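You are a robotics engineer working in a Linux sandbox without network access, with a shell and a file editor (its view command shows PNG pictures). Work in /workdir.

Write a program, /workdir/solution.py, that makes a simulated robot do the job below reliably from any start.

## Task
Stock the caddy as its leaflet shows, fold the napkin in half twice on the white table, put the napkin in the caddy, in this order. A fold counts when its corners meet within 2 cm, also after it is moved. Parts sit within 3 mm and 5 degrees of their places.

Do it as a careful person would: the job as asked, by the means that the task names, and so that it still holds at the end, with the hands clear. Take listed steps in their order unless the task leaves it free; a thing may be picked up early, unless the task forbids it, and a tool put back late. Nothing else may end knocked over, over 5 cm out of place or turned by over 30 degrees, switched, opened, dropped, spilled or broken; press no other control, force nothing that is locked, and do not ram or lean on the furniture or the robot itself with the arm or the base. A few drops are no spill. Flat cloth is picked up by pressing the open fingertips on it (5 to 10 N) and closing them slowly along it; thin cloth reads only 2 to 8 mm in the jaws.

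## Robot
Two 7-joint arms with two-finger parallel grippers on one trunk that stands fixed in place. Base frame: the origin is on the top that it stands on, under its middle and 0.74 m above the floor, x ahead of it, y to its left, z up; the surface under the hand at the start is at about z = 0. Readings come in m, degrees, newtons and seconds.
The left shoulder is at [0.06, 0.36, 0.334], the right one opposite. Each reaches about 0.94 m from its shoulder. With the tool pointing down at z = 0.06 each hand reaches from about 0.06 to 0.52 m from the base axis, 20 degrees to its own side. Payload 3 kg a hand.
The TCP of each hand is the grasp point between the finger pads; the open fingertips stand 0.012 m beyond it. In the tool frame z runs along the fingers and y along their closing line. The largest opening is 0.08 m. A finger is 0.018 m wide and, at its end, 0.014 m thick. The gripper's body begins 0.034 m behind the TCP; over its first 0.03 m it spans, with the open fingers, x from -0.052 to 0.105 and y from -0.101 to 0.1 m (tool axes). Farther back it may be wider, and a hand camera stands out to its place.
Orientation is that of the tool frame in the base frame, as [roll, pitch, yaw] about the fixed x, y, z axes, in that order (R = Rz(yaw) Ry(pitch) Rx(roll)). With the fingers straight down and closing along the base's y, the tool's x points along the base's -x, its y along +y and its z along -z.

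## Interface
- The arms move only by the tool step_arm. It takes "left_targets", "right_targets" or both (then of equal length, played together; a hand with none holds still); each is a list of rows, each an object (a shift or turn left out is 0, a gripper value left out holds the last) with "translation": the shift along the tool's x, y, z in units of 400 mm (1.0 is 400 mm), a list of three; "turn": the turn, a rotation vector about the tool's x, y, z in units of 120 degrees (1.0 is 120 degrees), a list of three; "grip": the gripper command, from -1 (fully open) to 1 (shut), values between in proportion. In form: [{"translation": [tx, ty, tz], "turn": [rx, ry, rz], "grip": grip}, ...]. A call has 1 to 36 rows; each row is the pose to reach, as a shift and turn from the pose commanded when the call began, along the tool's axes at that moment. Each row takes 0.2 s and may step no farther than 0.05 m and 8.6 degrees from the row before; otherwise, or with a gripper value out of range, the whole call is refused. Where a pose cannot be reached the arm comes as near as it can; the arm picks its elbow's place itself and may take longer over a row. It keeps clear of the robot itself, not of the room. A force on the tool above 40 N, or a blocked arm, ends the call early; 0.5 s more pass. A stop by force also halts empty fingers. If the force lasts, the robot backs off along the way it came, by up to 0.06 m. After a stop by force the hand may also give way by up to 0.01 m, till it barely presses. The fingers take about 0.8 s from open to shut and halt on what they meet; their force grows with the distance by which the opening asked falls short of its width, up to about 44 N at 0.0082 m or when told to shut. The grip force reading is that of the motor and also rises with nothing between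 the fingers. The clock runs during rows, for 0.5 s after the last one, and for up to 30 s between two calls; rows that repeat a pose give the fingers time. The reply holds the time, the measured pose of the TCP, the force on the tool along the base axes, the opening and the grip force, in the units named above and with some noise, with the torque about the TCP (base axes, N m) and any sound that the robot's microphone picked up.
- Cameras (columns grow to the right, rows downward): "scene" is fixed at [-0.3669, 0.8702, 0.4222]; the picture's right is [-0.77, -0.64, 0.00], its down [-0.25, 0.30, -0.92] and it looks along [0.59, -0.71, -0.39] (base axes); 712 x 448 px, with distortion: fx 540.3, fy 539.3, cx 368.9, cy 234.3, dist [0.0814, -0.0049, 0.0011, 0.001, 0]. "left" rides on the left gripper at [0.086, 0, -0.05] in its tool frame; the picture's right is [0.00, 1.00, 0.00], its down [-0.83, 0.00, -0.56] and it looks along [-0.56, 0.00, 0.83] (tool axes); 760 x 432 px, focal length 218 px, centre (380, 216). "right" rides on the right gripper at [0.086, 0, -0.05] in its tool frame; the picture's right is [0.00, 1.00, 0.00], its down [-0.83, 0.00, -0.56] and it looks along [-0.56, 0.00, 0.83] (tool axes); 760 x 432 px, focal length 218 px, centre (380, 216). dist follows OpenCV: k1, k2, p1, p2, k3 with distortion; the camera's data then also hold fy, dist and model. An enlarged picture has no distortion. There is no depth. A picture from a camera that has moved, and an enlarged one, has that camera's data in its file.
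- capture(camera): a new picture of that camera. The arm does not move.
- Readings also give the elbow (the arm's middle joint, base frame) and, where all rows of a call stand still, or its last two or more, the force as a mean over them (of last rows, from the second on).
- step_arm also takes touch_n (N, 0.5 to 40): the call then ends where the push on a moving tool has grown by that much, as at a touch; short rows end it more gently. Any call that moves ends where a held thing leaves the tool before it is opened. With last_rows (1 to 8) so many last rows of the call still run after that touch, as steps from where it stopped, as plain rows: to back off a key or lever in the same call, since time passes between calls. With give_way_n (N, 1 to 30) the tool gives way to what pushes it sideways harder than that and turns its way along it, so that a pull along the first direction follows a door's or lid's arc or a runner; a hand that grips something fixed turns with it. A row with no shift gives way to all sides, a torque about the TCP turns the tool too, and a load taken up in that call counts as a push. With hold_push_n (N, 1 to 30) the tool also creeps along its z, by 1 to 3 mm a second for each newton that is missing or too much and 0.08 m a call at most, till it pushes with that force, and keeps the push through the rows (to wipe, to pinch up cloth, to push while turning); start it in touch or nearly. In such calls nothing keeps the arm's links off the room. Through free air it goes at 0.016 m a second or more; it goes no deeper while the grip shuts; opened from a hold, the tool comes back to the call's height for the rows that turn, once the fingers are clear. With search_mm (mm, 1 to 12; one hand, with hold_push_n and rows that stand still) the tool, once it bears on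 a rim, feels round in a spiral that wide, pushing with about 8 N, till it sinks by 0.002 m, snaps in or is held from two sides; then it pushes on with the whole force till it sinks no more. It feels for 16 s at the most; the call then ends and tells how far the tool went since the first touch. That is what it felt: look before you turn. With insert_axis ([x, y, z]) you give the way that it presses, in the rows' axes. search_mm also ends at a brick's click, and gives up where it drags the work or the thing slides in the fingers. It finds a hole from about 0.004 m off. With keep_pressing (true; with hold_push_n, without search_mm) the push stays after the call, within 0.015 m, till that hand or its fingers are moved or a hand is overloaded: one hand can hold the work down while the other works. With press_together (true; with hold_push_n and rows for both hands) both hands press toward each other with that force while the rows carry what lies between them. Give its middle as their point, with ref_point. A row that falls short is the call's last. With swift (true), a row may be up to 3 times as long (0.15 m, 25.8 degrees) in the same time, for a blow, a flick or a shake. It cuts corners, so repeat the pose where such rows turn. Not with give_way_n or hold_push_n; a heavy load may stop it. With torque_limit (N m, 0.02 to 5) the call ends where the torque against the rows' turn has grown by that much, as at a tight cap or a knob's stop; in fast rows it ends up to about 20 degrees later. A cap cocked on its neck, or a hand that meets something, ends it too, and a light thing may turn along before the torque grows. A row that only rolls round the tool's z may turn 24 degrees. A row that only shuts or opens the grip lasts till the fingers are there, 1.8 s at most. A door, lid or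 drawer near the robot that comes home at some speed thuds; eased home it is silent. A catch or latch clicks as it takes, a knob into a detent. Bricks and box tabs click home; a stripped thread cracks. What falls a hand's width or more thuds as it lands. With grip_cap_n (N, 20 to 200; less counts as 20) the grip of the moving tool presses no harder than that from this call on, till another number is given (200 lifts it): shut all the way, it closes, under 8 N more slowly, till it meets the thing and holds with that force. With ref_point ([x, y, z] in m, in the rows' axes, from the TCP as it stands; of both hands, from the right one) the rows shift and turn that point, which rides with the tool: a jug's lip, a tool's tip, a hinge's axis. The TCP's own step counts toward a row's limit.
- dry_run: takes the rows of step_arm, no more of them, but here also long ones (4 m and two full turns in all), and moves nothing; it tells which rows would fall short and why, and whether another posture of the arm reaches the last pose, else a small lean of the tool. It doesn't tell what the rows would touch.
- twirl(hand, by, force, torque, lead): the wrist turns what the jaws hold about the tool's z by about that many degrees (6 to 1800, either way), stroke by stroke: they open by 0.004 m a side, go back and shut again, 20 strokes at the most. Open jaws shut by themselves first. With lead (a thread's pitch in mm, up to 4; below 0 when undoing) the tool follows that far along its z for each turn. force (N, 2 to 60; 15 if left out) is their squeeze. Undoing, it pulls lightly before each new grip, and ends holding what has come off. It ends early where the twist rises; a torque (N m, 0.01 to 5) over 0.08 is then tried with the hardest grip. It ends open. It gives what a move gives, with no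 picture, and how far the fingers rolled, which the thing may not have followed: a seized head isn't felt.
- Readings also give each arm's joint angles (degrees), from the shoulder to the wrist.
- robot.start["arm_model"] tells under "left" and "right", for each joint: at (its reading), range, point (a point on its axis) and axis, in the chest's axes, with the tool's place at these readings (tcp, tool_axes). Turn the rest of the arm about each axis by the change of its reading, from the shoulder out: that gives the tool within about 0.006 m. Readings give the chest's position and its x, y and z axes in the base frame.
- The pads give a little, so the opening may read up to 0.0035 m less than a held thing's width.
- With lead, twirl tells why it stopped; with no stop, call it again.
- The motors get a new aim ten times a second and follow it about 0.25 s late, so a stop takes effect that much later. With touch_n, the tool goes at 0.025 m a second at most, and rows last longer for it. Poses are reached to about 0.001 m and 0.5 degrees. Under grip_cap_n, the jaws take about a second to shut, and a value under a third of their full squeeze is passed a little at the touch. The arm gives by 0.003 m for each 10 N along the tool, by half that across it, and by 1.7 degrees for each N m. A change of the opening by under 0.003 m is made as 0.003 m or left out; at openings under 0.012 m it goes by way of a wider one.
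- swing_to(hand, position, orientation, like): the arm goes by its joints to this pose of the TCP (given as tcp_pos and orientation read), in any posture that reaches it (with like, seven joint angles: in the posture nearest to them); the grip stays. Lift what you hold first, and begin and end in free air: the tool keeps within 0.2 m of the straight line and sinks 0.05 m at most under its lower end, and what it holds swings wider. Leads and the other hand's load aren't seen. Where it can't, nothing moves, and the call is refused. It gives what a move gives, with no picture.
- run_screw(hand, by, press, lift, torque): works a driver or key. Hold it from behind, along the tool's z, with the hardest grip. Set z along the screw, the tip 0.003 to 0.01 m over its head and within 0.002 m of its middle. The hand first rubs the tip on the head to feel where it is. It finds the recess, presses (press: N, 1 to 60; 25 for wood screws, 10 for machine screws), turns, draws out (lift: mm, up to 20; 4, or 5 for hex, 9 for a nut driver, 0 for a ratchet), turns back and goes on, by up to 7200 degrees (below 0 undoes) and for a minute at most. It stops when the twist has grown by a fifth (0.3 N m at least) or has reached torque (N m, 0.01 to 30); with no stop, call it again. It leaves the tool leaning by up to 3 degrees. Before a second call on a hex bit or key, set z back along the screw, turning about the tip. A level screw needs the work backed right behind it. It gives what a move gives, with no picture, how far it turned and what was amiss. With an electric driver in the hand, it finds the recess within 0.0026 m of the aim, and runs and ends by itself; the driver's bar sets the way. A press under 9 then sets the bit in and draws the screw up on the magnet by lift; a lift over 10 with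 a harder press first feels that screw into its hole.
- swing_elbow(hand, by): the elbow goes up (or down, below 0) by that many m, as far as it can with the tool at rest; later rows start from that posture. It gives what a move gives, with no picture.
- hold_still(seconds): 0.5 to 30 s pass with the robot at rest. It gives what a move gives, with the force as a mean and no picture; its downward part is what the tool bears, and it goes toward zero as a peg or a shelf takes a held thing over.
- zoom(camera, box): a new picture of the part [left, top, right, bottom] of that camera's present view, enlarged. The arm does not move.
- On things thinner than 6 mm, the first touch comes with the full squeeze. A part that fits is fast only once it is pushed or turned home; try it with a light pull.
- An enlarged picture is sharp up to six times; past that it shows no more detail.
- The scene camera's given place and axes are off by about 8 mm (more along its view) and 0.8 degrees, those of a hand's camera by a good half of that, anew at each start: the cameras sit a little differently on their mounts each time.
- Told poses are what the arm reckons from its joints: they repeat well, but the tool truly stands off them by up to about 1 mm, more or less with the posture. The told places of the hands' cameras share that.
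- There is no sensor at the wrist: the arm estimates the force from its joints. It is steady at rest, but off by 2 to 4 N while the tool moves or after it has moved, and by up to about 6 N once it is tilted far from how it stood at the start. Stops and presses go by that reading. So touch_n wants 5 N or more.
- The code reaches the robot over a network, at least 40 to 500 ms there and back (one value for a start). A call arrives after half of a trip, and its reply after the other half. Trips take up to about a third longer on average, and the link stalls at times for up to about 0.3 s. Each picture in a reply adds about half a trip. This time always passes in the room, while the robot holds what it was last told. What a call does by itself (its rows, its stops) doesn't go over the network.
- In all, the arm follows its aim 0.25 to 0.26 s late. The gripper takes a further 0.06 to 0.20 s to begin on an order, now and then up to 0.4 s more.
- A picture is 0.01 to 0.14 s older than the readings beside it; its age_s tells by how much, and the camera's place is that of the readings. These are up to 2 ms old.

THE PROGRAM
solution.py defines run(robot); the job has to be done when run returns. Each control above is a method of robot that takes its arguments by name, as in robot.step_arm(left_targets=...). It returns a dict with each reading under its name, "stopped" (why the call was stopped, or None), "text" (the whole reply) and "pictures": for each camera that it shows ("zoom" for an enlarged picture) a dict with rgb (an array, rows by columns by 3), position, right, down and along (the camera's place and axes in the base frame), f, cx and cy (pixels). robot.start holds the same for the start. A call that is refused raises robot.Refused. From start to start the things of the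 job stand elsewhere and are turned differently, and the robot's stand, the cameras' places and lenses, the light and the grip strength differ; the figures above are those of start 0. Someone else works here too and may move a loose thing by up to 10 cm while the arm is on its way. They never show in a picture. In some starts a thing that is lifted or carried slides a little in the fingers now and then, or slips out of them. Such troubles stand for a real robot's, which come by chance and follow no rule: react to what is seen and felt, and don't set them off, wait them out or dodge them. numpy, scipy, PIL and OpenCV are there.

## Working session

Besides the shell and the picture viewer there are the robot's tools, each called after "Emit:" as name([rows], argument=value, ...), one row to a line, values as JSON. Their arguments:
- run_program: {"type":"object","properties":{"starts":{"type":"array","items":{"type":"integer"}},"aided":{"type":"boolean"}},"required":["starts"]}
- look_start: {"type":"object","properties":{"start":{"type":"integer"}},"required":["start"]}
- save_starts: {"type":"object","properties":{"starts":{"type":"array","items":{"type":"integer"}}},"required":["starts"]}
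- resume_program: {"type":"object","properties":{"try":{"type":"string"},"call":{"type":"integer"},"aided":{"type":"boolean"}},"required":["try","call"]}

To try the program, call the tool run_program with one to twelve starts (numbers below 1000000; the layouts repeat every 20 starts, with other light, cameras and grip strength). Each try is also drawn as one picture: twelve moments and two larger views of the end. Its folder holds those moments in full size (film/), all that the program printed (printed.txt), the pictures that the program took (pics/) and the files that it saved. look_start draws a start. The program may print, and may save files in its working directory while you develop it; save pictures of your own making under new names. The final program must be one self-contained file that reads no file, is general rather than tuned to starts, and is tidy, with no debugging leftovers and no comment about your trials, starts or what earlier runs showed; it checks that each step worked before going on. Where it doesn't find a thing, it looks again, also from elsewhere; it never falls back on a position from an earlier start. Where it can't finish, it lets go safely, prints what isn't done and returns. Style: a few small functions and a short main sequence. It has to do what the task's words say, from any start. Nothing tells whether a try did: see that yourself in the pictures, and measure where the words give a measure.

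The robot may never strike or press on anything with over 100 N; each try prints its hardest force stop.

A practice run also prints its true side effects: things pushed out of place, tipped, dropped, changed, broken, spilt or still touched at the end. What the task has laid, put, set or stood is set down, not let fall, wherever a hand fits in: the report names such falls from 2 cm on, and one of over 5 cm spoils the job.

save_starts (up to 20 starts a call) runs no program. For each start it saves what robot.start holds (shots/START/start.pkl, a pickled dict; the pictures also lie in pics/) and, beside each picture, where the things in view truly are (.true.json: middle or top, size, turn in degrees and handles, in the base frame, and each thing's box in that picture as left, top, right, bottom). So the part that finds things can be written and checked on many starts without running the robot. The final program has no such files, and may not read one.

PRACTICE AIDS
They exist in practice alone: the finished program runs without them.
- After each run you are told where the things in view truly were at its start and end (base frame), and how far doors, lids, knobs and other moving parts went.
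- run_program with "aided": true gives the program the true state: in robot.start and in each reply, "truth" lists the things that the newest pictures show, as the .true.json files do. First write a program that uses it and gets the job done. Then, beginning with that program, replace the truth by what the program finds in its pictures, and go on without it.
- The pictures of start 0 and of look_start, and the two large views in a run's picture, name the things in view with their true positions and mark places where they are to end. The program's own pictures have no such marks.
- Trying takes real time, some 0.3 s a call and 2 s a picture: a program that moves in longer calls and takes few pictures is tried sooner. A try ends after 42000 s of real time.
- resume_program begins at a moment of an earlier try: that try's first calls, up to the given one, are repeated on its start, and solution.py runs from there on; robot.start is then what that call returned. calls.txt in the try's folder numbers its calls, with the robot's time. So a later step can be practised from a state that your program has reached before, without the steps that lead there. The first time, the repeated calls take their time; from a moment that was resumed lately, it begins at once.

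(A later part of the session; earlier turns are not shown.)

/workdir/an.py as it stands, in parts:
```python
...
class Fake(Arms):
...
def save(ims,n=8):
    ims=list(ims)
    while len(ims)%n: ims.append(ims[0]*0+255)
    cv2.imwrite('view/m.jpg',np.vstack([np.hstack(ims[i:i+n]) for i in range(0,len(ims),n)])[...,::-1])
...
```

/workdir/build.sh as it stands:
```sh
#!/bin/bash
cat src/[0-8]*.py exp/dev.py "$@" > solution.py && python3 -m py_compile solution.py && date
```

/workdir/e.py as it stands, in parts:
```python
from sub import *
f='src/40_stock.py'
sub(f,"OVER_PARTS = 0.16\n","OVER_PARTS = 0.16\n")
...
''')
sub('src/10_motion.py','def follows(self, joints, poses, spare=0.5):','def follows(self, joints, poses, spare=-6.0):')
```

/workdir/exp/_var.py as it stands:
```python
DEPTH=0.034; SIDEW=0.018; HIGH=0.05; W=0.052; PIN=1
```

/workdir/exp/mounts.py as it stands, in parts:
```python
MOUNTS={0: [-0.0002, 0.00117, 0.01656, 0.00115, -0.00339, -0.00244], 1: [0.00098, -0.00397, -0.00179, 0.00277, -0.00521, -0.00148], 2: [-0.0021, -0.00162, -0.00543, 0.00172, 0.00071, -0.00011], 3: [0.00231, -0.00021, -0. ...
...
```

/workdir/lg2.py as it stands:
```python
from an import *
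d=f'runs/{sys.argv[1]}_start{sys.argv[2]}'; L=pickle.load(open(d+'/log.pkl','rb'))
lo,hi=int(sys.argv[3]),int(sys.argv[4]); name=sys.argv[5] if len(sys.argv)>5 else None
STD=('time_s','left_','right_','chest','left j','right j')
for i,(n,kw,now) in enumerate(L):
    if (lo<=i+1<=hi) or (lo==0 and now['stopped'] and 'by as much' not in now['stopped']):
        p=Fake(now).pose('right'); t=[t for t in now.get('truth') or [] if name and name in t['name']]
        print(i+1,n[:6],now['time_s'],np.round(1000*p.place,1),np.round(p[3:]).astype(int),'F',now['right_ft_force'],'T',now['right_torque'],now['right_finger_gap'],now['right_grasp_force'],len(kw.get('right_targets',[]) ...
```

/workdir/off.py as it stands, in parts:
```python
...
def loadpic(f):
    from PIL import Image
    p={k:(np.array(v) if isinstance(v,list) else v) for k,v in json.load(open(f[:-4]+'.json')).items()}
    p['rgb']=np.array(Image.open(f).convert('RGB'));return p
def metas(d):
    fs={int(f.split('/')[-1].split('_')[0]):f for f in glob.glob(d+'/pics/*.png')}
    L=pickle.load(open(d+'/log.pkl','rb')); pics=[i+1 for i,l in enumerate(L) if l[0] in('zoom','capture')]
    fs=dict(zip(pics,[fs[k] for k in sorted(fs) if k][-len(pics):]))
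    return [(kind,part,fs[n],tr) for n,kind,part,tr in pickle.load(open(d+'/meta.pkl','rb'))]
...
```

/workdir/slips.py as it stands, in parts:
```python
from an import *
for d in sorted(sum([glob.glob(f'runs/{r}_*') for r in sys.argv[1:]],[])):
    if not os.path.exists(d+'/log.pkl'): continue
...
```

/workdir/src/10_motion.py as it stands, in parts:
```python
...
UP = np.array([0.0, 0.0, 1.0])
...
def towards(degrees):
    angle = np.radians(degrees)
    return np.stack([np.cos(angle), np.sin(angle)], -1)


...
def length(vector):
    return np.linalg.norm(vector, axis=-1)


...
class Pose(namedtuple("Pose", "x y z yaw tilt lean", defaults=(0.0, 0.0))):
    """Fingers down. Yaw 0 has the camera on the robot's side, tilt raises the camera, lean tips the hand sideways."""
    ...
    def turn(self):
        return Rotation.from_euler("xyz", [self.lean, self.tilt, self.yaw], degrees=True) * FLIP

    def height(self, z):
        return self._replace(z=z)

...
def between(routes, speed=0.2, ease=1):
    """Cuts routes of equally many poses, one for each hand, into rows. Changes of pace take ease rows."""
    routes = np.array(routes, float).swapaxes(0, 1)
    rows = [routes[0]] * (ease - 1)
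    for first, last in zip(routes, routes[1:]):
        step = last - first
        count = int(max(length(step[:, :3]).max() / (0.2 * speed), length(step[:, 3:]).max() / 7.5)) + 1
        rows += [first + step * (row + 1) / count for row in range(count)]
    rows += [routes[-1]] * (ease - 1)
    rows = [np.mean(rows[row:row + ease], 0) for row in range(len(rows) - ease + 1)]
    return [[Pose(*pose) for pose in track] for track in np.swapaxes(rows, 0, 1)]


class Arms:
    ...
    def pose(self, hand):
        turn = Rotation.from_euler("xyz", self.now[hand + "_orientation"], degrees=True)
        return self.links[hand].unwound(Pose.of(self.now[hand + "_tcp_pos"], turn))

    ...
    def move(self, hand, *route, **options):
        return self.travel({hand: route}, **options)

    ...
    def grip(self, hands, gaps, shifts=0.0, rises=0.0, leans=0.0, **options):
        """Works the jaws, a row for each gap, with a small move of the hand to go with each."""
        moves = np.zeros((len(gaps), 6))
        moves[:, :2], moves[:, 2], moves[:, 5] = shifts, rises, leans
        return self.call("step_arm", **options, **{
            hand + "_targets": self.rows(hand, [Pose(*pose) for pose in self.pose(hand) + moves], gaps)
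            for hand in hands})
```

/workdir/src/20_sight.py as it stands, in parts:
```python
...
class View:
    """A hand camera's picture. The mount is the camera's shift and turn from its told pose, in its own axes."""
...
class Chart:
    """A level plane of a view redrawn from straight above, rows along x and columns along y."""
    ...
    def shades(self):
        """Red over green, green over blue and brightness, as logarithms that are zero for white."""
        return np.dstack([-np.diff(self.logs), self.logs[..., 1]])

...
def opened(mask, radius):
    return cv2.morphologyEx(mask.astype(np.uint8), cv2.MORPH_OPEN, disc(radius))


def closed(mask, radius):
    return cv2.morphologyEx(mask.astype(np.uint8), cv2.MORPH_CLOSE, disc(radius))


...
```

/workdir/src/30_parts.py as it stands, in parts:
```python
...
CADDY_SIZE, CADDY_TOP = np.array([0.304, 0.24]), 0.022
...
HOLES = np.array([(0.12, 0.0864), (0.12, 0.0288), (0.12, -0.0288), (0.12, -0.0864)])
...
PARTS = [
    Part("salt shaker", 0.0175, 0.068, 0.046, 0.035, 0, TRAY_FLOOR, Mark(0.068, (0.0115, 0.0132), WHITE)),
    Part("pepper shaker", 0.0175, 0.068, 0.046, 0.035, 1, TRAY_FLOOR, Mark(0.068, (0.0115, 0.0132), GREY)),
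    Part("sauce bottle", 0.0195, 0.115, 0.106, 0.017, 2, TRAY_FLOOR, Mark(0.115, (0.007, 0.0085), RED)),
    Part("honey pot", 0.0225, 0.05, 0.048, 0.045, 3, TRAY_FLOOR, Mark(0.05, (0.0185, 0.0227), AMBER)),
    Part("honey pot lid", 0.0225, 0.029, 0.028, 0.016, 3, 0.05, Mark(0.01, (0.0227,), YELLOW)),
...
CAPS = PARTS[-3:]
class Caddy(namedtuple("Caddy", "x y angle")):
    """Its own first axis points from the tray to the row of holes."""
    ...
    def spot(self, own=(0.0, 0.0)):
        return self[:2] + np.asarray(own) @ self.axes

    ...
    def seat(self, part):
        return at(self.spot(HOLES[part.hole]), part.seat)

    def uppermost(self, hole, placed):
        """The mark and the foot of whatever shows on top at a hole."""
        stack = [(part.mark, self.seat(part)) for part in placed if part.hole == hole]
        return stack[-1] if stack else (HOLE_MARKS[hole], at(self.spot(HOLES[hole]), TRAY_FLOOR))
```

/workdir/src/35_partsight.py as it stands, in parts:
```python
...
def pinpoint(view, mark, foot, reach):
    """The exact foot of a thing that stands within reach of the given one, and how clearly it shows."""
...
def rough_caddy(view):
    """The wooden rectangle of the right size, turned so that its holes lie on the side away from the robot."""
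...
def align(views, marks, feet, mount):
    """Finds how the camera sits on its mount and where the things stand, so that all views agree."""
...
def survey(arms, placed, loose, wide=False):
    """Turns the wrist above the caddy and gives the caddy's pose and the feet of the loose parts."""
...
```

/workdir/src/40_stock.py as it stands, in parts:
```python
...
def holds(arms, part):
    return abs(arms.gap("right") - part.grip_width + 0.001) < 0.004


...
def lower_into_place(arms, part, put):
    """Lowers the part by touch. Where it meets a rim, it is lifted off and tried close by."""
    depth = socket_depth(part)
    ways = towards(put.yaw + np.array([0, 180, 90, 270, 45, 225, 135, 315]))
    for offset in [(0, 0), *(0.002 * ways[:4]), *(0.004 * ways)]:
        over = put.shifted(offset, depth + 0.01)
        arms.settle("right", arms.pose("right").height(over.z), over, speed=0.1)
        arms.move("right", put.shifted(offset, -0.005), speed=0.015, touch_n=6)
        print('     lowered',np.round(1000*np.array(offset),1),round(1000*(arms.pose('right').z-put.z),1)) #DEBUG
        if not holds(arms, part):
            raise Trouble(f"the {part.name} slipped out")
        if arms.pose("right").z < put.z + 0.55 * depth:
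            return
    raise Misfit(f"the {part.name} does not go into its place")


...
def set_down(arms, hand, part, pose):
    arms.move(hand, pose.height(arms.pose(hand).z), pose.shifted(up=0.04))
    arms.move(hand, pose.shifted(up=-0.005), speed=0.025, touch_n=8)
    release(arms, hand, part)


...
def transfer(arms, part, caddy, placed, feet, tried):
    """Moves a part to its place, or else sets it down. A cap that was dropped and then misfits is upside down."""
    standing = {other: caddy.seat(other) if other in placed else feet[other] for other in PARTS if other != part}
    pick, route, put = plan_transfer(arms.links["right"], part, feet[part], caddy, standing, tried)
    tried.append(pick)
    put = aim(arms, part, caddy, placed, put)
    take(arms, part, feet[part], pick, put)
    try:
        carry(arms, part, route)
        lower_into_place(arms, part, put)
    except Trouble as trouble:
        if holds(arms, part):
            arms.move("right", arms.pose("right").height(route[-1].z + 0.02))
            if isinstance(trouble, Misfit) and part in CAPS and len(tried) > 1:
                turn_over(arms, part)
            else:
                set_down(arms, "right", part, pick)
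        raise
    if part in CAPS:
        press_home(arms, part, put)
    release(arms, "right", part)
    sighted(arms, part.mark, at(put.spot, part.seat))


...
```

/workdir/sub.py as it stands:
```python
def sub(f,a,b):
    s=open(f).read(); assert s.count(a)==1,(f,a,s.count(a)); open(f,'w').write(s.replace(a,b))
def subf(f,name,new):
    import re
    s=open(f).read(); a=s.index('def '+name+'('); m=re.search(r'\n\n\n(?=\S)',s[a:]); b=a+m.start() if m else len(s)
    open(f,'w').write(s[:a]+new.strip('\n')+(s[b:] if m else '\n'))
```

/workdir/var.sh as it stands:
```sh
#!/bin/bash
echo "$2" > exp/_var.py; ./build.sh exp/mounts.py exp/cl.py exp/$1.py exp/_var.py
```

```bash
cd /workdir && grep -v "^[. ]*$" runs/104_start63/printed.txt | sed -n '/^honey pot 1/,/^honey pot lid/p;/^honey pot [0-9][0-9]\./,/^honey pot lid/p' | cut -c1-100 | tr '\n' '|' | sed 's/  */ /g'; echo; python3 lg2.py 104 63 74 84 "honey pot" | cut -c1-230; grep MOUNT runs/104_start62/printed.txt | cut -c1-80; cat > exp/s2.py <<'EOF'
def main(a):
    global CAP,VERB
    CAP=1e9
    a.mount=np.array(MNT); part=PARTS[6]; placed,loose=PARTS[:6],PARTS[6:]; tried=[Pose(0,0,0,0)]
    for k in range(3):
        caddy,feet=survey(a,placed,loose,wide=k%2==1); print(feet[part])
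        try:
            transfer(a,part,caddy,placed,feet,tried); break
        except Trouble:
            a.grip(["right"], [part.grip_width + 0.012]); a.move("right", a.pose("right").height(0.2)); VERB=False
_to=turn_over
def turn_over(a,c):
    global VERB
    VERB=True; _to(a,c)
EOF
```

```text
honey pot 128.5| sighted [ 1.1 -0.6] 0.39/0.39| sighted [ 0.3 -0.5] 0.60/0.60| lowered [0 0] 13.8| lowered [ 0.8 -1.8] 13.5| lowered [-0.8 1.8] 14.3| lowered [1.8 0.8] 14.4| lowered [-1.8 -0.8] 13.7| lowered [ 1.7 -3.6] 15.8| lowered [-1.7 3.6] 16.5| lowered [3.6 1.7] 16.7| lowered [-3.6 -1.7] 14.3| lowered [ 3.8 -1.4] 16.2| lowered [-3.8 1.4] 14.7| lowered [1.4 3.8] 16.9| lowered [-1.4 -3.8] 13.6|TROUBLE the honey pot does not go into its place| search 0.47/0.12 search 0.49/0.09 search 0.63/0.59 search 0.59/0.22 search 0.58| sighted [ 1.4 -0.6] 0.37/0.37| sighted [-0.3 -0.3] 0.44/0.44| lowered [0 0] 11.7| lowered [-0.7 -1.9] 12.4| lowered [0.7 1.9] 12.3| lowered [ 1.9 -0.7] 13.4| lowered [-1.9 0.7] -0.5| sighted [-0.3 0.9] 0.40/0.40|honey pot lid 292.6|
74 step_a 126.1 [ 478.7 -549.5  111.3] [-55   0   0] F [0.1, 3.0, 1.7] T [-0.1, 0.16, 0.13] 0.0169 45.2 11 1row 11  the force on the tool changed by as mu [([0.329, -0.56, 0.031], 0), ([0.329, -0.48, 0.021], 0)]
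75 step_a 127.3 [ 478.7 -549.5  111.2] [-55   0   0] F [0.5, 2.7, 1.3] T [-0.1, 0.13, 0.13] 0.0289 0.0 1  [([0.329, -0.56, 0.031], 0), ([0.329, -0.48, 0.021], 0)]
76 step_a 128.5 [ 478.  -549.   181.7] [-55   0   0] F [0.1, 2.0, 0.1] T [-0.11, 0.04, -0.11] 0.0289 0.0 2  [([0.329, -0.56, 0.031], 0), ([0.329, -0.48, 0.021], 0)]
77 zoom 128.5 [ 478.  -549.   181.7] [-55   0   0] F [0.1, 2.0, 0.1] T [-0.11, 0.04, -0.11] 0.0289 0.0 0  [([0.329, -0.56, 0.031], 0), ([0.329, -0.48, 0.021], 0)]
78 step_a 131.4 [ 407.5 -500.1  189. ] [-55   0   0] F [1.2, 1.1, 1.3] T [-0.04, 0.14, 0.04] 0.0289 0.0 4  [([0.329, -0.56, 0.031], 0), ([0.329, -0.48, 0.021], 0)]
79 swing_ 132.7 [ 407.1 -500.   190.3] [-65   0   0] F [1.2, 0.2, -1.1] T [0.0, 0.09, 0.06] 0.0289 0.1 0  [([0.329, -0.56, 0.031], 0), ([0.329, -0.48, 0.021], 0)]
80 step_a 134.7 [ 477.3 -605.7  128.2] [-65   0   0] F [-0.3, 2.3, -1.0] T [-0.2, 0.07, 0.13] 0.0289 0.0 6  [([0.329, -0.56, 0.031], 0), ([0.329, -0.48, 0.021], 0)]
81 zoom 134.7 [ 477.3 -605.7  128.2] [-65   0   0] F [-0.3, 2.3, -1.0] T [-0.2, 0.07, 0.13] 0.0289 0.0 0  [([0.329, -0.56, 0.031], 0), ([0.329, -0.48, 0.021], 0)]
82 step_a 137.4 [ 329.3 -559.9  130.8] [-65   0   0] F [1.6, 0.0, 1.5] T [0.09, 0.21, -0.03] 0.059 0.1 6  [([0.329, -0.56, 0.031], 0), ([0.329, -0.48, 0.021], 0)]
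83 zoom 137.4 [ 329.3 -559.9  130.8] [-65   0   0] F [1.6, 0.0, 1.5] T [0.09, 0.21, -0.03] 0.059 0.1 0  [([0.329, -0.56, 0.031], 0), ([0.329, -0.48, 0.021], 0)]
84 step_a 139.2 [ 329.2 -561.    77.9] [-65   0   0] F [-1.6, 1.4, 1.0] T [-0.11, -0.07, 0.1] 0.059 0.1 2  [([0.329, -0.56, 0.031], 0), ([0.329, -0.48, 0.021], 0)]
MOUNT [0.00147, -0.00077, 0.0031, -0.00225, 0.001, 0.00061] Caddy(x=np.float64(0
```

```bash
cd /workdir && python3 - <<'EOF'
from an import *
L=pickle.load(open('runs/104_start63/log.pkl','rb'))
for i in list(range(85,104))+list(range(150,172)):
    n,kw,now=L[i]; p=Fake(now).pose('right'); t=[t for t in now.get('truth') or [] if t['name']=='honey pot']; c=[t for t in now.get('truth') or [] if t['name']=='wooden table caddy']
    if n=='step_arm': print(i+1,np.round(1000*p.place,1),np.round(p[3:],1),now['right_ft_force'],now['right_finger_gap'],'touch' if 'touch_n' in kw else '',[(x['centre'],x['tilt']) for x in t],[x['centre'] for x in c])
EOF
```

```text
86 [ 329.5 -560.3   78. ] [-65.   -0.2   0.3] [-1.1, 1.0, 0.5] 0.059  [([0.329, -0.56, 0.031], 0)] [[0.358, -0.52, 0.011]]
87 [ 329.9 -560.9   54.3] [-64.9   0.3   0.1] [0.0, 1.3, 2.5] 0.059 touch [([0.329, -0.56, 0.031], 0)] [[0.358, -0.52, 0.011]]
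88 [ 329.2 -559.8   53.5] [-65.4   0.1  -0.4] [0.4, 1.6, 1.8] 0.059  [([0.329, -0.56, 0.031], 0)] [[0.358, -0.52, 0.011]]
89 [ 330.  -560.9   54.8] [-64.9  -0.2   0.4] [0.7, 1.9, 0.6] 0.059  [([0.329, -0.56, 0.031], 0)] [[0.358, -0.52, 0.011]]
90 [ 330.3 -560.9   54.9] [-64.9  -0.3   0.4] [0.5, 1.7, 0.6] 0.0445  [([0.33, -0.56, 0.031], 0)] [[0.358, -0.52, 0.011]]
91 [ 476.4 -605.1  100.7] [-64.9  -0.   -0.4] [-0.6, 1.0, -1.3] 0.0445  [([0.476, -0.604, 0.077], 1)] [[0.358, -0.52, 0.011]]
92 [ 478.9 -606.5   80.3] [-64.9   0.2   0. ] [1.0, 3.0, 1.0] 0.0445  [([0.478, -0.605, 0.056], 1)] [[0.358, -0.52, 0.011]]
93 [ 479.3 -607.2   67.8] [-64.8  -0.1   0.2] [0.4, 2.9, -0.3] 0.0445 touch [([0.479, -0.606, 0.044], 0)] [[0.358, -0.52, 0.011]]
94 [ 478.9 -608.7   79.5] [-65.3   0.2   0.1] [0.8, 3.0, -0.2] 0.0445  [([0.478, -0.607, 0.056], 1)] [[0.358, -0.52, 0.011]]
95 [ 479.6 -607.3   80.7] [-65.   -0.   -0.2] [1.3, 2.4, 0.0] 0.0445  [([0.479, -0.606, 0.057], 1)] [[0.358, -0.52, 0.011]]
96 [ 479.5 -608.9   79.9] [-65.   -0.   -0.2] [1.5, 3.0, 0.0] 0.0445  [([0.479, -0.608, 0.056], 1)] [[0.358, -0.52, 0.011]]
97 [ 479.3 -608.4   67.5] [-64.9  -0.4   0. ] [0.8, 2.5, 2.6] 0.0445 touch [([0.479, -0.607, 0.044], 1)] [[0.358, -0.52, 0.011]]
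98 [ 478.2 -605.    80.1] [-64.9   0.2   0.3] [2.0, 1.0, -1.0] 0.0445  [([0.478, -0.604, 0.056], 1)] [[0.358, -0.52, 0.011]]
99 [ 477.6 -604.4   79.6] [-65.   -0.   -0.1] [1.5, 1.6, -0.5] 0.0445  [([0.477, -0.603, 0.056], 1)] [[0.358, -0.52, 0.011]]
100 [ 478.3 -605.9   68.3] [-65.   -0.1  -0.2] [2.1, -1.2, -2.2] 0.0445 touch [([0.478, -0.605, 0.045], 1)] [[0.358, -0.52, 0.011]]
101 [ 479.6 -604.9   79.1] [-65.   -0.   -0.2] [1.1, -0.1, -4.3] 0.0445  [([0.479, -0.604, 0.055], 1)] [[0.358, -0.52, 0.011]]
102 [ 480.7 -605.5   80.2] [-65.    0.2   0.3] [0.4, 1.4, -4.1] 0.0445  [([0.48, -0.604, 0.056], 1)] [[0.358, -0.52, 0.011]]
103 [ 480.1 -606.9   68.4] [-65.    0.2   0.2] [-1.9, -0.4, -0.2] 0.0445 touch [([0.48, -0.606, 0.045], 1)] [[0.358, -0.52, 0.011]]
104 [ 477.1 -606.    79.8] [-64.9  -0.1  -0.1] [1.6, 1.0, -1.7] 0.0445  [([0.477, -0.605, 0.056], 1)] [[0.358, -0.52, 0.011]]
151 [ 373.9 -531.2  210.1] [-133.6    0.3    0.1] [-0.8, 2.5, 1.4] 0.0569  [([0.329, -0.559, 0.031], 0)] [[0.357, -0.52, 0.011]]
153 [ 406.6 -498.1  190. ] [-133.5    0.1    0. ] [-0.9, 1.1, 0.2] 0.0569  [([0.329, -0.559, 0.031], 0)] [[0.357, -0.52, 0.011]]
155 [ 476.5 -606.2  127.9] [-110.    -0.1    0. ] [0.6, 1.8, 0.3] 0.0569  [([0.329, -0.559, 0.031], 0)] [[0.357, -0.52, 0.011]]
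157 [ 330.2 -558.5  130.5] [-110.    -0.1    0.2] [0.9, 0.5, 1.2] 0.0598  [([0.329, -0.559, 0.031], 0)] [[0.357, -0.52, 0.011]]
159 [ 330.8 -558.5   77.7] [-110.     0.1   -0.1] [1.5, 1.2, 0.7] 0.0598  [([0.329, -0.559, 0.031], 0)] [[0.357, -0.52, 0.011]]
160 [ 329.9 -559.5   78.1] [-110.     0.    -0.1] [1.6, 1.6, 0.3] 0.0598  [([0.329, -0.559, 0.031], 0)] [[0.357, -0.52, 0.011]]
161 [ 330.5 -558.7   78.1] [-110.     0.    -0.1] [1.5, 1.1, 0.6] 0.0598  [([0.329, -0.559, 0.031], 0)] [[0.357, -0.52, 0.011]]
162 [ 330.2 -559.2   53.5] [-110.    -0.    -0.2] [-0.8, 1.9, 0.7] 0.0598 touch [([0.329, -0.559, 0.031], 0)] [[0.357, -0.52, 0.011]]
163 [ 330.3 -559.2   53.7] [-110.     0.    -0.1] [-0.8, 2.0, 0.5] 0.0445  [([0.33, -0.559, 0.031], 0)] [[0.357, -0.52, 0.011]]
164 [ 476.6 -606.6  103. ] [-110.     0.3    0.4] [-1.0, 1.9, -1.0] 0.0445  [([0.476, -0.607, 0.081], 0)] [[0.357, -0.52, 0.011]]
165 [ 477.7 -606.3   79.9] [-110.    -0.1    0.1] [-2.4, 1.9, -2.4] 0.0445  [([0.478, -0.606, 0.058], 0)] [[0.357, -0.52, 0.011]]
166 [ 477.8 -606.5   79.6] [-110.     0.    -0.3] [-2.3, 1.5, -1.8] 0.0445  [([0.478, -0.607, 0.057], 0)] [[0.357, -0.52, 0.011]]
167 [ 478.7 -606.9   65.7] [-110.    -0.    -0.4] [-3.0, 1.6, 0.6] 0.0445 touch [([0.478, -0.607, 0.043], 0)] [[0.357, -0.52, 0.011]]
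168 [ 476.7 -608.2   80.8] [-110.    -0.1   -0. ] [-2.0, 3.6, -1.0] 0.0445  [([0.477, -0.608, 0.058], 0)] [[0.357, -0.52, 0.011]]
169 [ 477.1 -608.5   79.7] [-110.    -0.1   -0. ] [-2.7, 3.6, -0.1] 0.0445  [([0.477, -0.609, 0.057], 0)] [[0.357, -0.52, 0.011]]
170 [ 477.6 -608.2   66.4] [-110.    -0.1   -0. ] [-1.8, 2.7, 3.1] 0.0445 touch [([0.477, -0.609, 0.044], 0)] [[0.357, -0.52, 0.011]]
171 [ 478.5 -605.5   80.2] [-110.     0.4    0.1] [0.3, 1.4, -0.4] 0.0445  [([0.479, -0.605, 0.058], 0)] [[0.357, -0.52, 0.011]]
172 [ 479.2 -604.4   79.9] [-110.    -0.1   -0. ] [0.1, 1.7, 0.0] 0.0445  [([0.479, -0.605, 0.058], 0)] [[0.357, -0.52, 0.011]]
```

```bash
cd /workdir && python3 - <<'EOF'
from sub import *
f='src/40_stock.py'
sub(f,'''    ways = towards(put.yaw + np.array([0, 180, 90, 270, 45, 225, 135, 315]))
    for offset in [(0, 0), *(0.002 * ways[:4]), *(0.004 * ways)]:''','''    ways = np.array([180, 60, 300, 120, 240, 0])
    for offset in [(0, 0), *(0.0013 * towards(ways)), *(0.0025 * towards(ways + 30))]:''')
EOF
./var.sh s2 "MNT=[0.00147, -0.00077, 0.0031, -0.00225, 0.001, 0.00061]"; sed -n '128,133p' runs/103_start62/calls.txt | cut -c1-120
```

```text
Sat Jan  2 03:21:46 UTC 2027
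128 183.9 s step_arm
129 186.2 s step_arm
130 187.5 s step_arm
131 189.3 s step_arm
132 189.3 s capture
133 193.9 s step_arm
```

Emit:
resume_program(try="103_start62", call=130, aided=true)

```text
start 62: the program ran to its end; ended at 349 s after 114 calls; force stops 0; side effects: tc pepper cap is still touched; picture: runs/105_start62/film.png
truly, at the start (base frame, m): white salt shaker middle [0.402, -0.447, 0.04], turned 90.0 degrees; black pepper shaker middle [0.402, -0.52, 0.04], turned 90.0 degrees; hot sauce bottle middle [0.402, -0.593, 0.064], turned -90.0 degrees; honey pot middle [0.328, -0.56, 0.031], turned 90.0 degrees; honey pot lid middle [0.328, -0.48, 0.021], turned 90.0 degrees; steel shaker cap middle [0.254, -0.447, 0.014], turned 90.0 degrees; steel shaker cap middle [0.254, -0.52, 0.014], turned 90.0 degrees; black sauce cap middle [0.254, -0.593, 0.015], turned 90.0 degrees; napkin middle [0.411, -0.239, 0.024], its own corners [[0.364, -0.354, 0.004], [0.411, -0.261, 0.001], [0.502, -0.132, 0.001], [0.342, -0.228, 0.006]], 22% lying open; white table top [0.365, -0.085, 0.0], turned -90.0 degrees; caddy top [0.328, -0.52, 0.006], turned -90.0 degrees; wooden table caddy middle [0.357, -0.52, 0.011], turned -90.0 degrees; leaflet middle [0.632, 0.228, 0.133], turned -94.0 degrees
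truly, at the end (base frame, m): white salt shaker middle [0.478, -0.434, 0.04], turned 91.0 degrees; black pepper shaker middle [0.478, -0.491, 0.04], turned 90.0 degrees; hot sauce bottle middle [0.477, -0.55, 0.064], turned -90.0 degrees; honey pot middle [0.476, -0.607, 0.031], turned 90.0 degrees; honey pot lid middle [0.475, -0.607, 0.065], turned 91.0 degrees; steel shaker cap middle [0.478, -0.434, 0.072], turned 91.0 degrees; steel shaker cap middle [0.062, 0.007, 0.017], turned 135.0 degrees; black sauce cap middle [0.254, -0.593, 0.015], turned 90.0 degrees; napkin middle [0.411, -0.239, 0.024], its own corners [[0.364, -0.354, 0.004], [0.411, -0.261, 0.001], [0.502, -0.132, 0.001], [0.342, -0.228, 0.006]], 22% lying open; caddy top [0.328, -0.52, 0.006], turned -90.0 degrees; wooden table caddy middle [0.357, -0.52, 0.011], turned -90.0 degrees; blue shorts middle [0.334, 0.352, 0.04], its own corners (two of the hem, then the upper outer ends) [[0.391, 0.168, 0.034], [0.407, 0.186, 0.042], [0.487, 0.3, 0.033], [0.487, 0.289, 0.042]], the middle of its top edge [0.495, 0.48, 0.048], 33% lying open; folded beige shorts middle [0.346, 0.325, 0.024], turned -89.0 degrees; folded grey shorts middle [0.338, 0.322, 0.008], turned -91.0 degrees; leaflet middle [0.632, 0.228, 0.133], turned -94.0 degrees
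```

```bash
cd /workdir; grep -v "^[. ]*$" runs/105_start62/printed.txt | grep -v lowered | cut -c1-260; python3 - <<'EOF'
from an import *
d='runs/105_start62'; ims=[cv2.resize(loadpic(f)['rgb'],(570,324)) for k,p,f,tr in metas(d) if k=='meet']; 
if ims: save(ims,2)
EOF
```

```text
     search 0.43/0.21     search 0.59/0.11[ 0.3389 -0.4855  0.006 ]
     sighted [1.1 1. ] 0.46/0.46
     sighted [0.7 0.8] 0.52/0.52
TROUBLE the pepper cap does not go into its place
#74 t=279.0 r [ 0.4786 -0.4882  0.2203] [55  5  0] F[-0.1, 0.0, -0.2] g0.0326/40.6  
#75 t=281.8 r [ 0.5099 -0.21    0.2902] [ 0 30  0] F[1.2, -2.8, -0.1] g0.0326/40.5  
#77 t=285.7 r [ 0.4006 -0.13    0.2201] [  7 -45  85] F[-0.7, 1.6, -1.3] g0.0323/40.8  
#78 t=286.5 r [ 0.4    -0.1291  0.2197] [  8 -45  85] F[-0.1, 0.7, -1.8] g0.0323/41.2  
#79 t=287.3 r [ 0.4001 -0.1309  0.2198] [  8 -45  84] F[-0.6, 2.9, -1.4] g0.0323/41.6  
TROUBLE step_arm was refused: row 13 steps farther than a row can; nothing moved
#80 t=288.3 r [ 0.4    -0.1308  0.2198] [  8 -45  84] F[-0.6, 2.8, -1.3] g0.0464/0.1  heard: thud
#81 t=289.1 r [ 0.4003 -0.1308  0.2003] [  8 -45  84] F[0.2, 2.2, 0.2] g0.0464/0.1  
     search 0.24/0.24     search 0.59/0.17[ 0.229  -0.6568  0.    ]
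TROUBLE there is no safe way to move the pepper cap
     search 0.20/0.19     search 0.58/0.11[ 0.2604 -0.6629  0.    ]
TROUBLE there is no safe way to move the pepper cap
real 290.23977613449097 03:31:05
```

View /workdir/view/m.jpg

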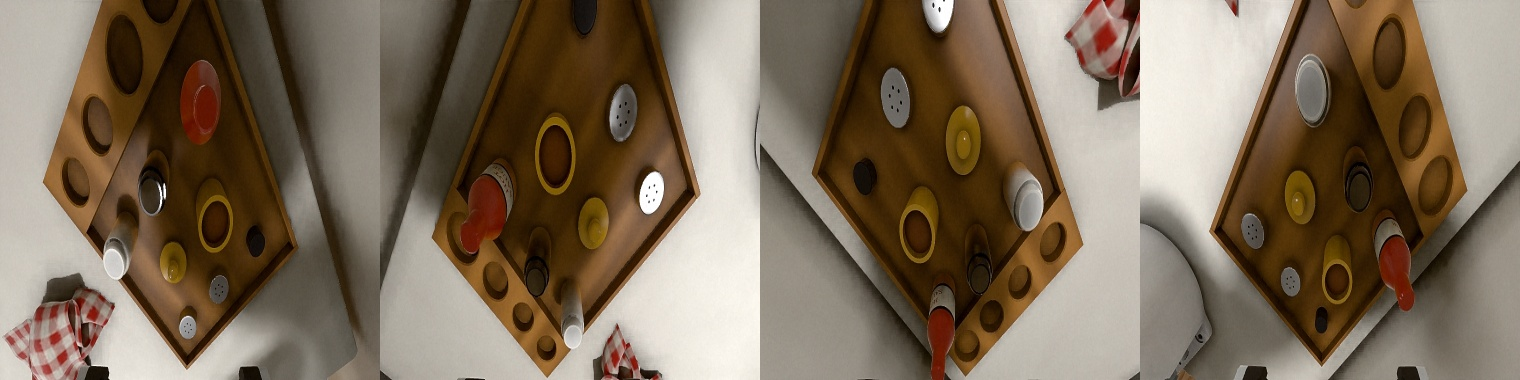

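```bash
cd /workdir && python3 - <<'EOF'
from sub import *
sub('src/10_motion.py','''        count = int(max(length(step[:, :3]).max() / (0.2 * speed), length(step[:, 3:]).max() / 7.5)) + 1
''','''        turn = np.hypot(np.abs(step[:, 3]) + np.abs(step[:, 5]), step[:, 4])
        count = int(max(length(step[:, :3]).max() / (0.2 * speed), turn.max() / 7.5)) + 1
''')
sub('src/40_stock.py','''        if holds(arms, part):
            arms.move("right", arms.pose("right").height(route[-1].z + 0.02))
            if isinstance(trouble, Misfit) and part in CAPS and len(tried) > 1:
                turn_over(arms, part)
            else:
                set_down(arms, "right", part, pick)
        raise
''','''        if isinstance(trouble, Misfit) and part in CAPS and len(tried) > 1:
            with suppress(Trouble):
                turn_over(arms, part)
        if holds(arms, part):
            arms.move("right", arms.pose("right").height(max(arms.pose("right").z, route[-1].z + 0.02)))
            set_down(arms, "right", part, pick)
        raise
''')
EOF
rm view/m.jpg; ./var.sh s2 "MNT=[0.00147, -0.00077, 0.0031, -0.00225, 0.001, 0.00061]"
```

```text
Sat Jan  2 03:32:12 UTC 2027
```

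Emit:
resume_program(try="103_start62", call=130, aided=true)

```text
start 62: the program ran to its end; ended at 372 s after 120 calls; force stops 0; side effects: none; picture: runs/106_start62/film.png
truly, at the start (base frame, m): white salt shaker middle [0.402, -0.447, 0.04], turned 90.0 degrees; black pepper shaker middle [0.402, -0.52, 0.04], turned 90.0 degrees; hot sauce bottle middle [0.402, -0.593, 0.064], turned -90.0 degrees; honey pot middle [0.328, -0.56, 0.031], turned 90.0 degrees; honey pot lid middle [0.328, -0.48, 0.021], turned 90.0 degrees; steel shaker cap middle [0.254, -0.447, 0.014], turned 90.0 degrees; steel shaker cap middle [0.254, -0.52, 0.014], turned 90.0 degrees; black sauce cap middle [0.254, -0.593, 0.015], turned 90.0 degrees; napkin middle [0.411, -0.239, 0.024], its own corners [[0.364, -0.354, 0.004], [0.411, -0.261, 0.001], [0.502, -0.132, 0.001], [0.342, -0.228, 0.006]], 22% lying open; white table top [0.365, -0.085, 0.0], turned -90.0 degrees; caddy top [0.328, -0.52, 0.006], turned -90.0 degrees; wooden table caddy middle [0.357, -0.52, 0.011], turned -90.0 degrees; leaflet middle [0.632, 0.228, 0.133], turned -94.0 degrees
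truly, at the end (base frame, m): white salt shaker middle [0.478, -0.434, 0.04], turned 91.0 degrees; black pepper shaker middle [0.478, -0.491, 0.04], turned 90.0 degrees; hot sauce bottle middle [0.477, -0.55, 0.064], turned -90.0 degrees; honey pot middle [0.476, -0.607, 0.031], turned 90.0 degrees; honey pot lid middle [0.475, -0.607, 0.065], turned 91.0 degrees; steel shaker cap middle [0.478, -0.434, 0.072], turned 91.0 degrees; steel shaker cap middle [0.261, -0.299, 0.008], turned 158.0 degrees; black sauce cap middle [0.254, -0.593, 0.015], turned 90.0 degrees; napkin middle [0.411, -0.239, 0.024], its own corners [[0.364, -0.354, 0.004], [0.411, -0.261, 0.001], [0.502, -0.132, 0.001], [0.342, -0.228, 0.006]], 22% lying open; caddy top [0.328, -0.52, 0.006], turned -90.0 degrees; wooden table caddy middle [0.357, -0.52, 0.011], turned -90.0 degrees; blue shorts middle [0.334, 0.352, 0.04], its own corners (two of the hem, then the upper outer ends) [[0.391, 0.168, 0.034], [0.407, 0.186, 0.042], [0.487, 0.3, 0.033], [0.487, 0.289, 0.042]], the middle of its top edge [0.495, 0.48, 0.048], 33% lying open; folded beige shorts middle [0.346, 0.325, 0.024], turned -89.0 degrees; folded grey shorts middle [0.338, 0.322, 0.008], turned -91.0 degrees; leaflet middle [0.632, 0.228, 0.133], turned -94.0 degrees
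```

```bash
cd /workdir; grep -v "^[. ]*$" runs/106_start62/printed.txt | grep -v "lowered.* 10\.\|   T " | cut -c1-200; python3 - <<'EOF'
from an import *
d='runs/106_start62'; ims=[cv2.resize(loadpic(f)['rgb'],(570,324)) for k,p,f,tr in metas(d) if k=='meet']; 
if ims: save(ims,2)
EOF
```

```text
     search 0.48/0.20     search 0.58/0.10[ 0.3377 -0.4845  0.006 ]
     sighted [-3.1  2.2] 0.16/0.37
TROUBLE something is not where it should stand
     search 0.51/0.30     search 0.54/0.17[ 0.3382 -0.4847  0.006 ]
     sighted [1.4 2.6] 0.60/0.60
     sighted [0.7 0.1] 0.42/0.42
TROUBLE the pepper cap does not go into its place
#85 t=311.2 r [ 0.4795 -0.4872  0.2207] [95  5  0] F[-0.3, 0.6, -0.7] g0.0326/40.5  
#86 t=314.8 r [ 0.5102 -0.2099  0.2904] [ 0 30  0] F[0.7, -1.7, -0.4] g0.0326/41.1  
#88 t=318.7 r [ 0.4008 -0.13    0.2195] [  6 -45  85] F[0.8, 1.1, -1.9] g0.0326/40.8  
#89 t=319.6 r [ 0.4001 -0.1297  0.2196] [  7 -45  85] F[0.2, 1.6, -2.0] g0.0326/40.3  
#90 t=324.4 l [ 0.3998 -0.0784  0.2199] [  0  45 -90] F[1.1, 1.7, 0.2] g0.048/0.1  
#91 t=326.0 l [ 0.4002 -0.1126  0.2205] [  0  45 -90] F[1.8, 2.6, -1.9] g0.048/0.1  
#92 t=326.7 l [ 0.4002 -0.1125  0.2206] [  0  44 -90] F[2.6, 2.7, -2.0] g0.048/0.2  
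#93 t=327.5 l [ 0.3997 -0.1131  0.2192] [  0  45 -90] F[2.3, -0.1, -2.6] g0.048/0.0  
#96 t=328.8 l [ 0.4001 -0.1131  0.2197] [  0  45 -90] F[2.5, 0.8, -1.6] g0.0326/41.1  
#97 t=329.8 r [ 0.4    -0.1295  0.2196] [  8 -45  85] F[0.5, 1.3, -1.2] g0.0477/0.0  
#100 t=333.9 r [ 0.4994 -0.5008  0.2388] [0 0 0] F[-1.1, 1.9, 1.3] g0.0477/0.1  
#101 t=338.3 l [ 0.3999 -0.1304  0.2198] [-45   0   0] F[-0.5, 0.4, -0.7] g0.0326/41.0  
#102 t=342.5 l [ 0.2599 -0.2999  0.0558] [-45   0   0] F[-0.6, 0.8, -0.2] g0.0326/40.8  
#103 t=345.1 l [ 0.2604 -0.2992  0.0161] [-45   0   0] F[-1.6, 0.8, -0.5] g0.0326/41.7 {'touch_n': 8} stopped in row 9 (left hand): the force on the tool changed by as much as was asked; the commanded
#104 t=346.1 l [ 0.2604 -0.2991  0.016 ] [-45   0   0] F[-1.7, 0.8, -1.0] g0.0458/0.0  
#105 t=347.1 l [ 0.2605 -0.2991  0.0862] [-45   0   0] F[-1.3, -0.3, -1.8] g0.0458/0.0  
#106 t=350.5 l [0.3308 0.1391 0.2508] [-45   0   0] F[0.1, -0.7, -0.5] g0.0797/0.1  
#107 t=351.8 r [ 0.4991 -0.5009  0.2386] [0 0 0] F[-1.6, 0.2, 2.6] g0.0448/0.3  
#108 t=352.8 r [ 0.499  -0.5008  0.2   ] [0 0 0] F[0.4, 1.3, 1.6] g0.0448/0.1  
     search 0.20/0.19     search 0.59/0.11[ 0.2683 -0.657   0.    ]
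TROUBLE there is no safe way to move the pepper cap
real 307.38398838043213 03:37:36
```

```bash
cd /workdir; cat > t26.py <<'EOF'
from an import *
def surveys(d):
    L=pickle.load(open(d+'/log.pkl','rb')); fs={int(f.split('/')[-1].split('_')[0]):f for f in glob.glob(d+'/pics/*.png')}
    pics=[i for i,l in enumerate(L) if l[0] in('zoom','capture')]; fs=dict(zip(pics,[fs[k] for k in sorted(fs) if k][-len(pics):]))
    for a,i in enumerate(pics):
        if L[i][0]=='capture' and abs(L[i][2]['right_tcp_pos'][2]-0.3)<0.003 and abs(L[i][2]['right_tcp_pos'][0]-0.46)<0.003:
            T={}
            for j in pics[a:a+5]:
                for t in L[j][2].get('truth') or []: T[(t['name'],round(t.get('centre',[0,0])[1],2))]=t
            yield i+1,fs[i],[fs[j] for j in pics[a+1:a+5]],list(T.values())
if __name__=='__main__':
  for d in sys.argv[1:]:
    for i,f0,F,T in surveys('runs/'+d):
        mount=np.array(MOUNTS.get(int(d.split('start')[1]),[0]*6),float)
        placed=[p for p in PARTS if any('centre' in t and length(np.array(t['centre'])-Caddy(.357,-.52,0).seat(p)-UP*p.height/2)<0.006 for t in T)]
        caddy=rough_caddy(View(loadpic(f0),mount)); views=[View(loadpic(f),mount) for f in F]
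        marks,feet=map(list,zip(*(caddy.uppermost(h,placed) for h in range(4))))
        tc=[t for t in T if t['name']=='wooden table caddy'][0]; true=Caddy(*tc['centre'][:2],0).spot(HOLES)
        print(d,i,len(placed),'rough',np.round(1000*(np.array(feet)[:,:2]-true)).astype(int).tolist())
        for v in views: print('     ',[(np.round(1000*(p[:2]-t)).astype(int).tolist(),round(float(s),2)) for (p,s),t in zip([pinpoint(v,m,f,0.015) for m,f in zip(marks,feet)],true)])
        m,ft=align(views,marks,np.array(feet),mount); print('   ->',np.round(1000*(ft[:,:2]-true),1).tolist(),np.round(1000*(m-mount),1))
EOF
python3 t26.py 106_start62 | cut -c1-170
```

```text
106_start62 2 6 rough [[1, -17], [0, -17], [-1, -17], [-3, -17]]
      [([-3, -9], 0.26), ([-3, -6], 0.23), ([-14, -20], 0.21), ([-4, -2], 0.08)]
      [([-5, -17], 0.07), ([-2, -2], 0.23), ([-4, -2], 0.17), ([-3, -2], 0.26)]
      [([1, -2], 0.16), ([-1, -2], 0.19), ([-15, -19], 0.0), ([-3, -2], 0.15)]
      [([-10, -8], 0.12), ([-2, -2], 0.25), ([-14, -23], 0.3), ([-12, -12], 0.15)]
   -> [[3.3, -3.4], [5.9, 3.6], [-7.4, -28.0], [2.4, -3.3]] [  0.5   1.5 -12.4   3.1   2.    1.6]
106_start62 18 6 rough [[-1, -7], [-1, -7], [-1, -7], [-1, -7]]
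      [([-1, 1], 0.58), ([-1, 1], 0.5), ([-2, -1], 0.36), ([-3, 1], 0.27)]
      [([-10, -9], 0.08), ([-1, 1], 0.46), ([-3, 0], 0.29), ([-3, 1], 0.4)]
      [([0, 1], 0.66), ([-1, 1], 0.44), ([-15, -13], 0.0), ([-3, 1], 0.3)]
      [([-11, -7], 0.14), ([-1, 1], 0.52), ([-2, 1], 0.24), ([-3, 1], 0.53)]
   -> [[-0.4, 0.8], [-0.8, 1.1], [-2.5, -0.6], [-3.3, 0.8]] [-0.  -1.  -0.   4.5 -0.  -0.1]
106_start62 110 6 rough [[-2, -7], [-2, -7], [-2, -7], [-2, -7]]
      [([-1, 1], 0.64), ([0, 1], 0.48), ([-2, 0], 0.35), ([-3, 0], 0.2)]
      [([-10, -9], 0.12), ([-1, 1], 0.46), ([-3, 1], 0.33), ([-3, 1], 0.41)]
      [([0, 1], 0.65), ([-1, 1], 0.45), ([-16, -8], 0.0), ([-3, 1], 0.29)]
      [([-11, -6], 0.16), ([-1, 1], 0.51), ([-2, 1], 0.25), ([-3, 1], 0.5)]
   -> [[-0.1, 0.7], [-0.5, 1.0], [-2.2, -0.2], [-3.3, 0.7]] [-0.1 -0.8 -0.   3.5 -0.2 -0.4]
```

```bash
cd /workdir && cat > t27.py <<'EOF'
from t26 import *
ims=[];out=[]
for d in sorted(sum([glob.glob(f'runs/{r}_*') for r in sys.argv[1:]],[])):
    if not os.path.exists(d+'/log.pkl'): continue
    for i,f0,F,T in surveys(d):
        v=View(loadpic(f0),np.zeros(6)); c=rough_caddy(v)
        e=None if c is None else np.round(1000*(c.spot(HOLES)-Caddy(.3575,-.52,0).spot(HOLES))).astype(int)
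        out.append((d[5:8]+'/'+d.split('start')[1],None if e is None else int(length(e).max())))
        if e is None or length(e).max()>10 or len(ims)<2:
            chart=Chart(v,np.array([.357,-.52]),0.24,CADDY_TOP,0.0015); wood=closed(opened((chart.shades[..., :2] > (0.15, 0.3)).all(-1), 2), 3)
            im=np.ascontiguousarray(chart.rgb.astype(np.uint8)); cv2.drawContours(im,cv2.findContours(wood,cv2.RETR_LIST,1)[0],-1,(0,255,0),1)
            if c: cv2.polylines(im,[np.array([px(chart,s) for s in c.corners])],True,(0,0,255),1)
            cv2.putText(im,str(out[-1]),(3,16),0,0.5,(255,0,255),1); ims.append(im)
print(out); save(ims[:10],5)
EOF
python3 t27.py 106 103 104 094
```

```text
[('094/42', 6), ('094/42', 7), ('094/43', 10), ('094/43', 20), ('094/43', 18), ('094/43', 18), ('094/44', 9), ('094/45', 11), ('094/46', 1), ('094/46', 0), ('094/47', 3), ('094/47', None), ('094/47', 6), ('094/47', None), ('094/47', 6), ('094/48', 3), ('094/49', 7), ('094/49', 5), ('094/49', 8), ('094/50', 2), ('094/50', 3), ('094/50', 2), ('094/50', 2), ('094/51', 6), ('094/52', 6), ('094/52', 15), ('094/52', 14), ('094/52', 13), ('094/53', 5), ('103/54', 4), ('103/55', 8), ('103/55', 8), ('103/56', 3), ('103/57', 8), ('103/58', 2), ('103/58', 3), ('103/59', 4), ('103/59', 20), ('103/59', 15), ('103/60', 2), ('103/61', 12), ('103/61', 12), ('103/61', 11), ('103/61', 13), ('103/62', 3), ('103/62', 15), ('103/62', 9), ('103/62', 9), ('103/63', 5), ('103/63', None), ('103/63', 6), ('103/63', None), ('103/63', 5), ('103/63', None), ('103/63', 4), ('103/64', 5), ('103/65', 10), ('104/14', 4), ('104/43', 10), ('104/43', 14), ('104/43', 18), ('104/59', 4), ('104/61', 12), ('104/61', 11), ('104/62', 2), ('104/62', 14), ('104/62', 9), ('104/63', 6), ('104/63', 15), ('106/62', 18), ('106/62',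 10), ('106/62', 9)]
```

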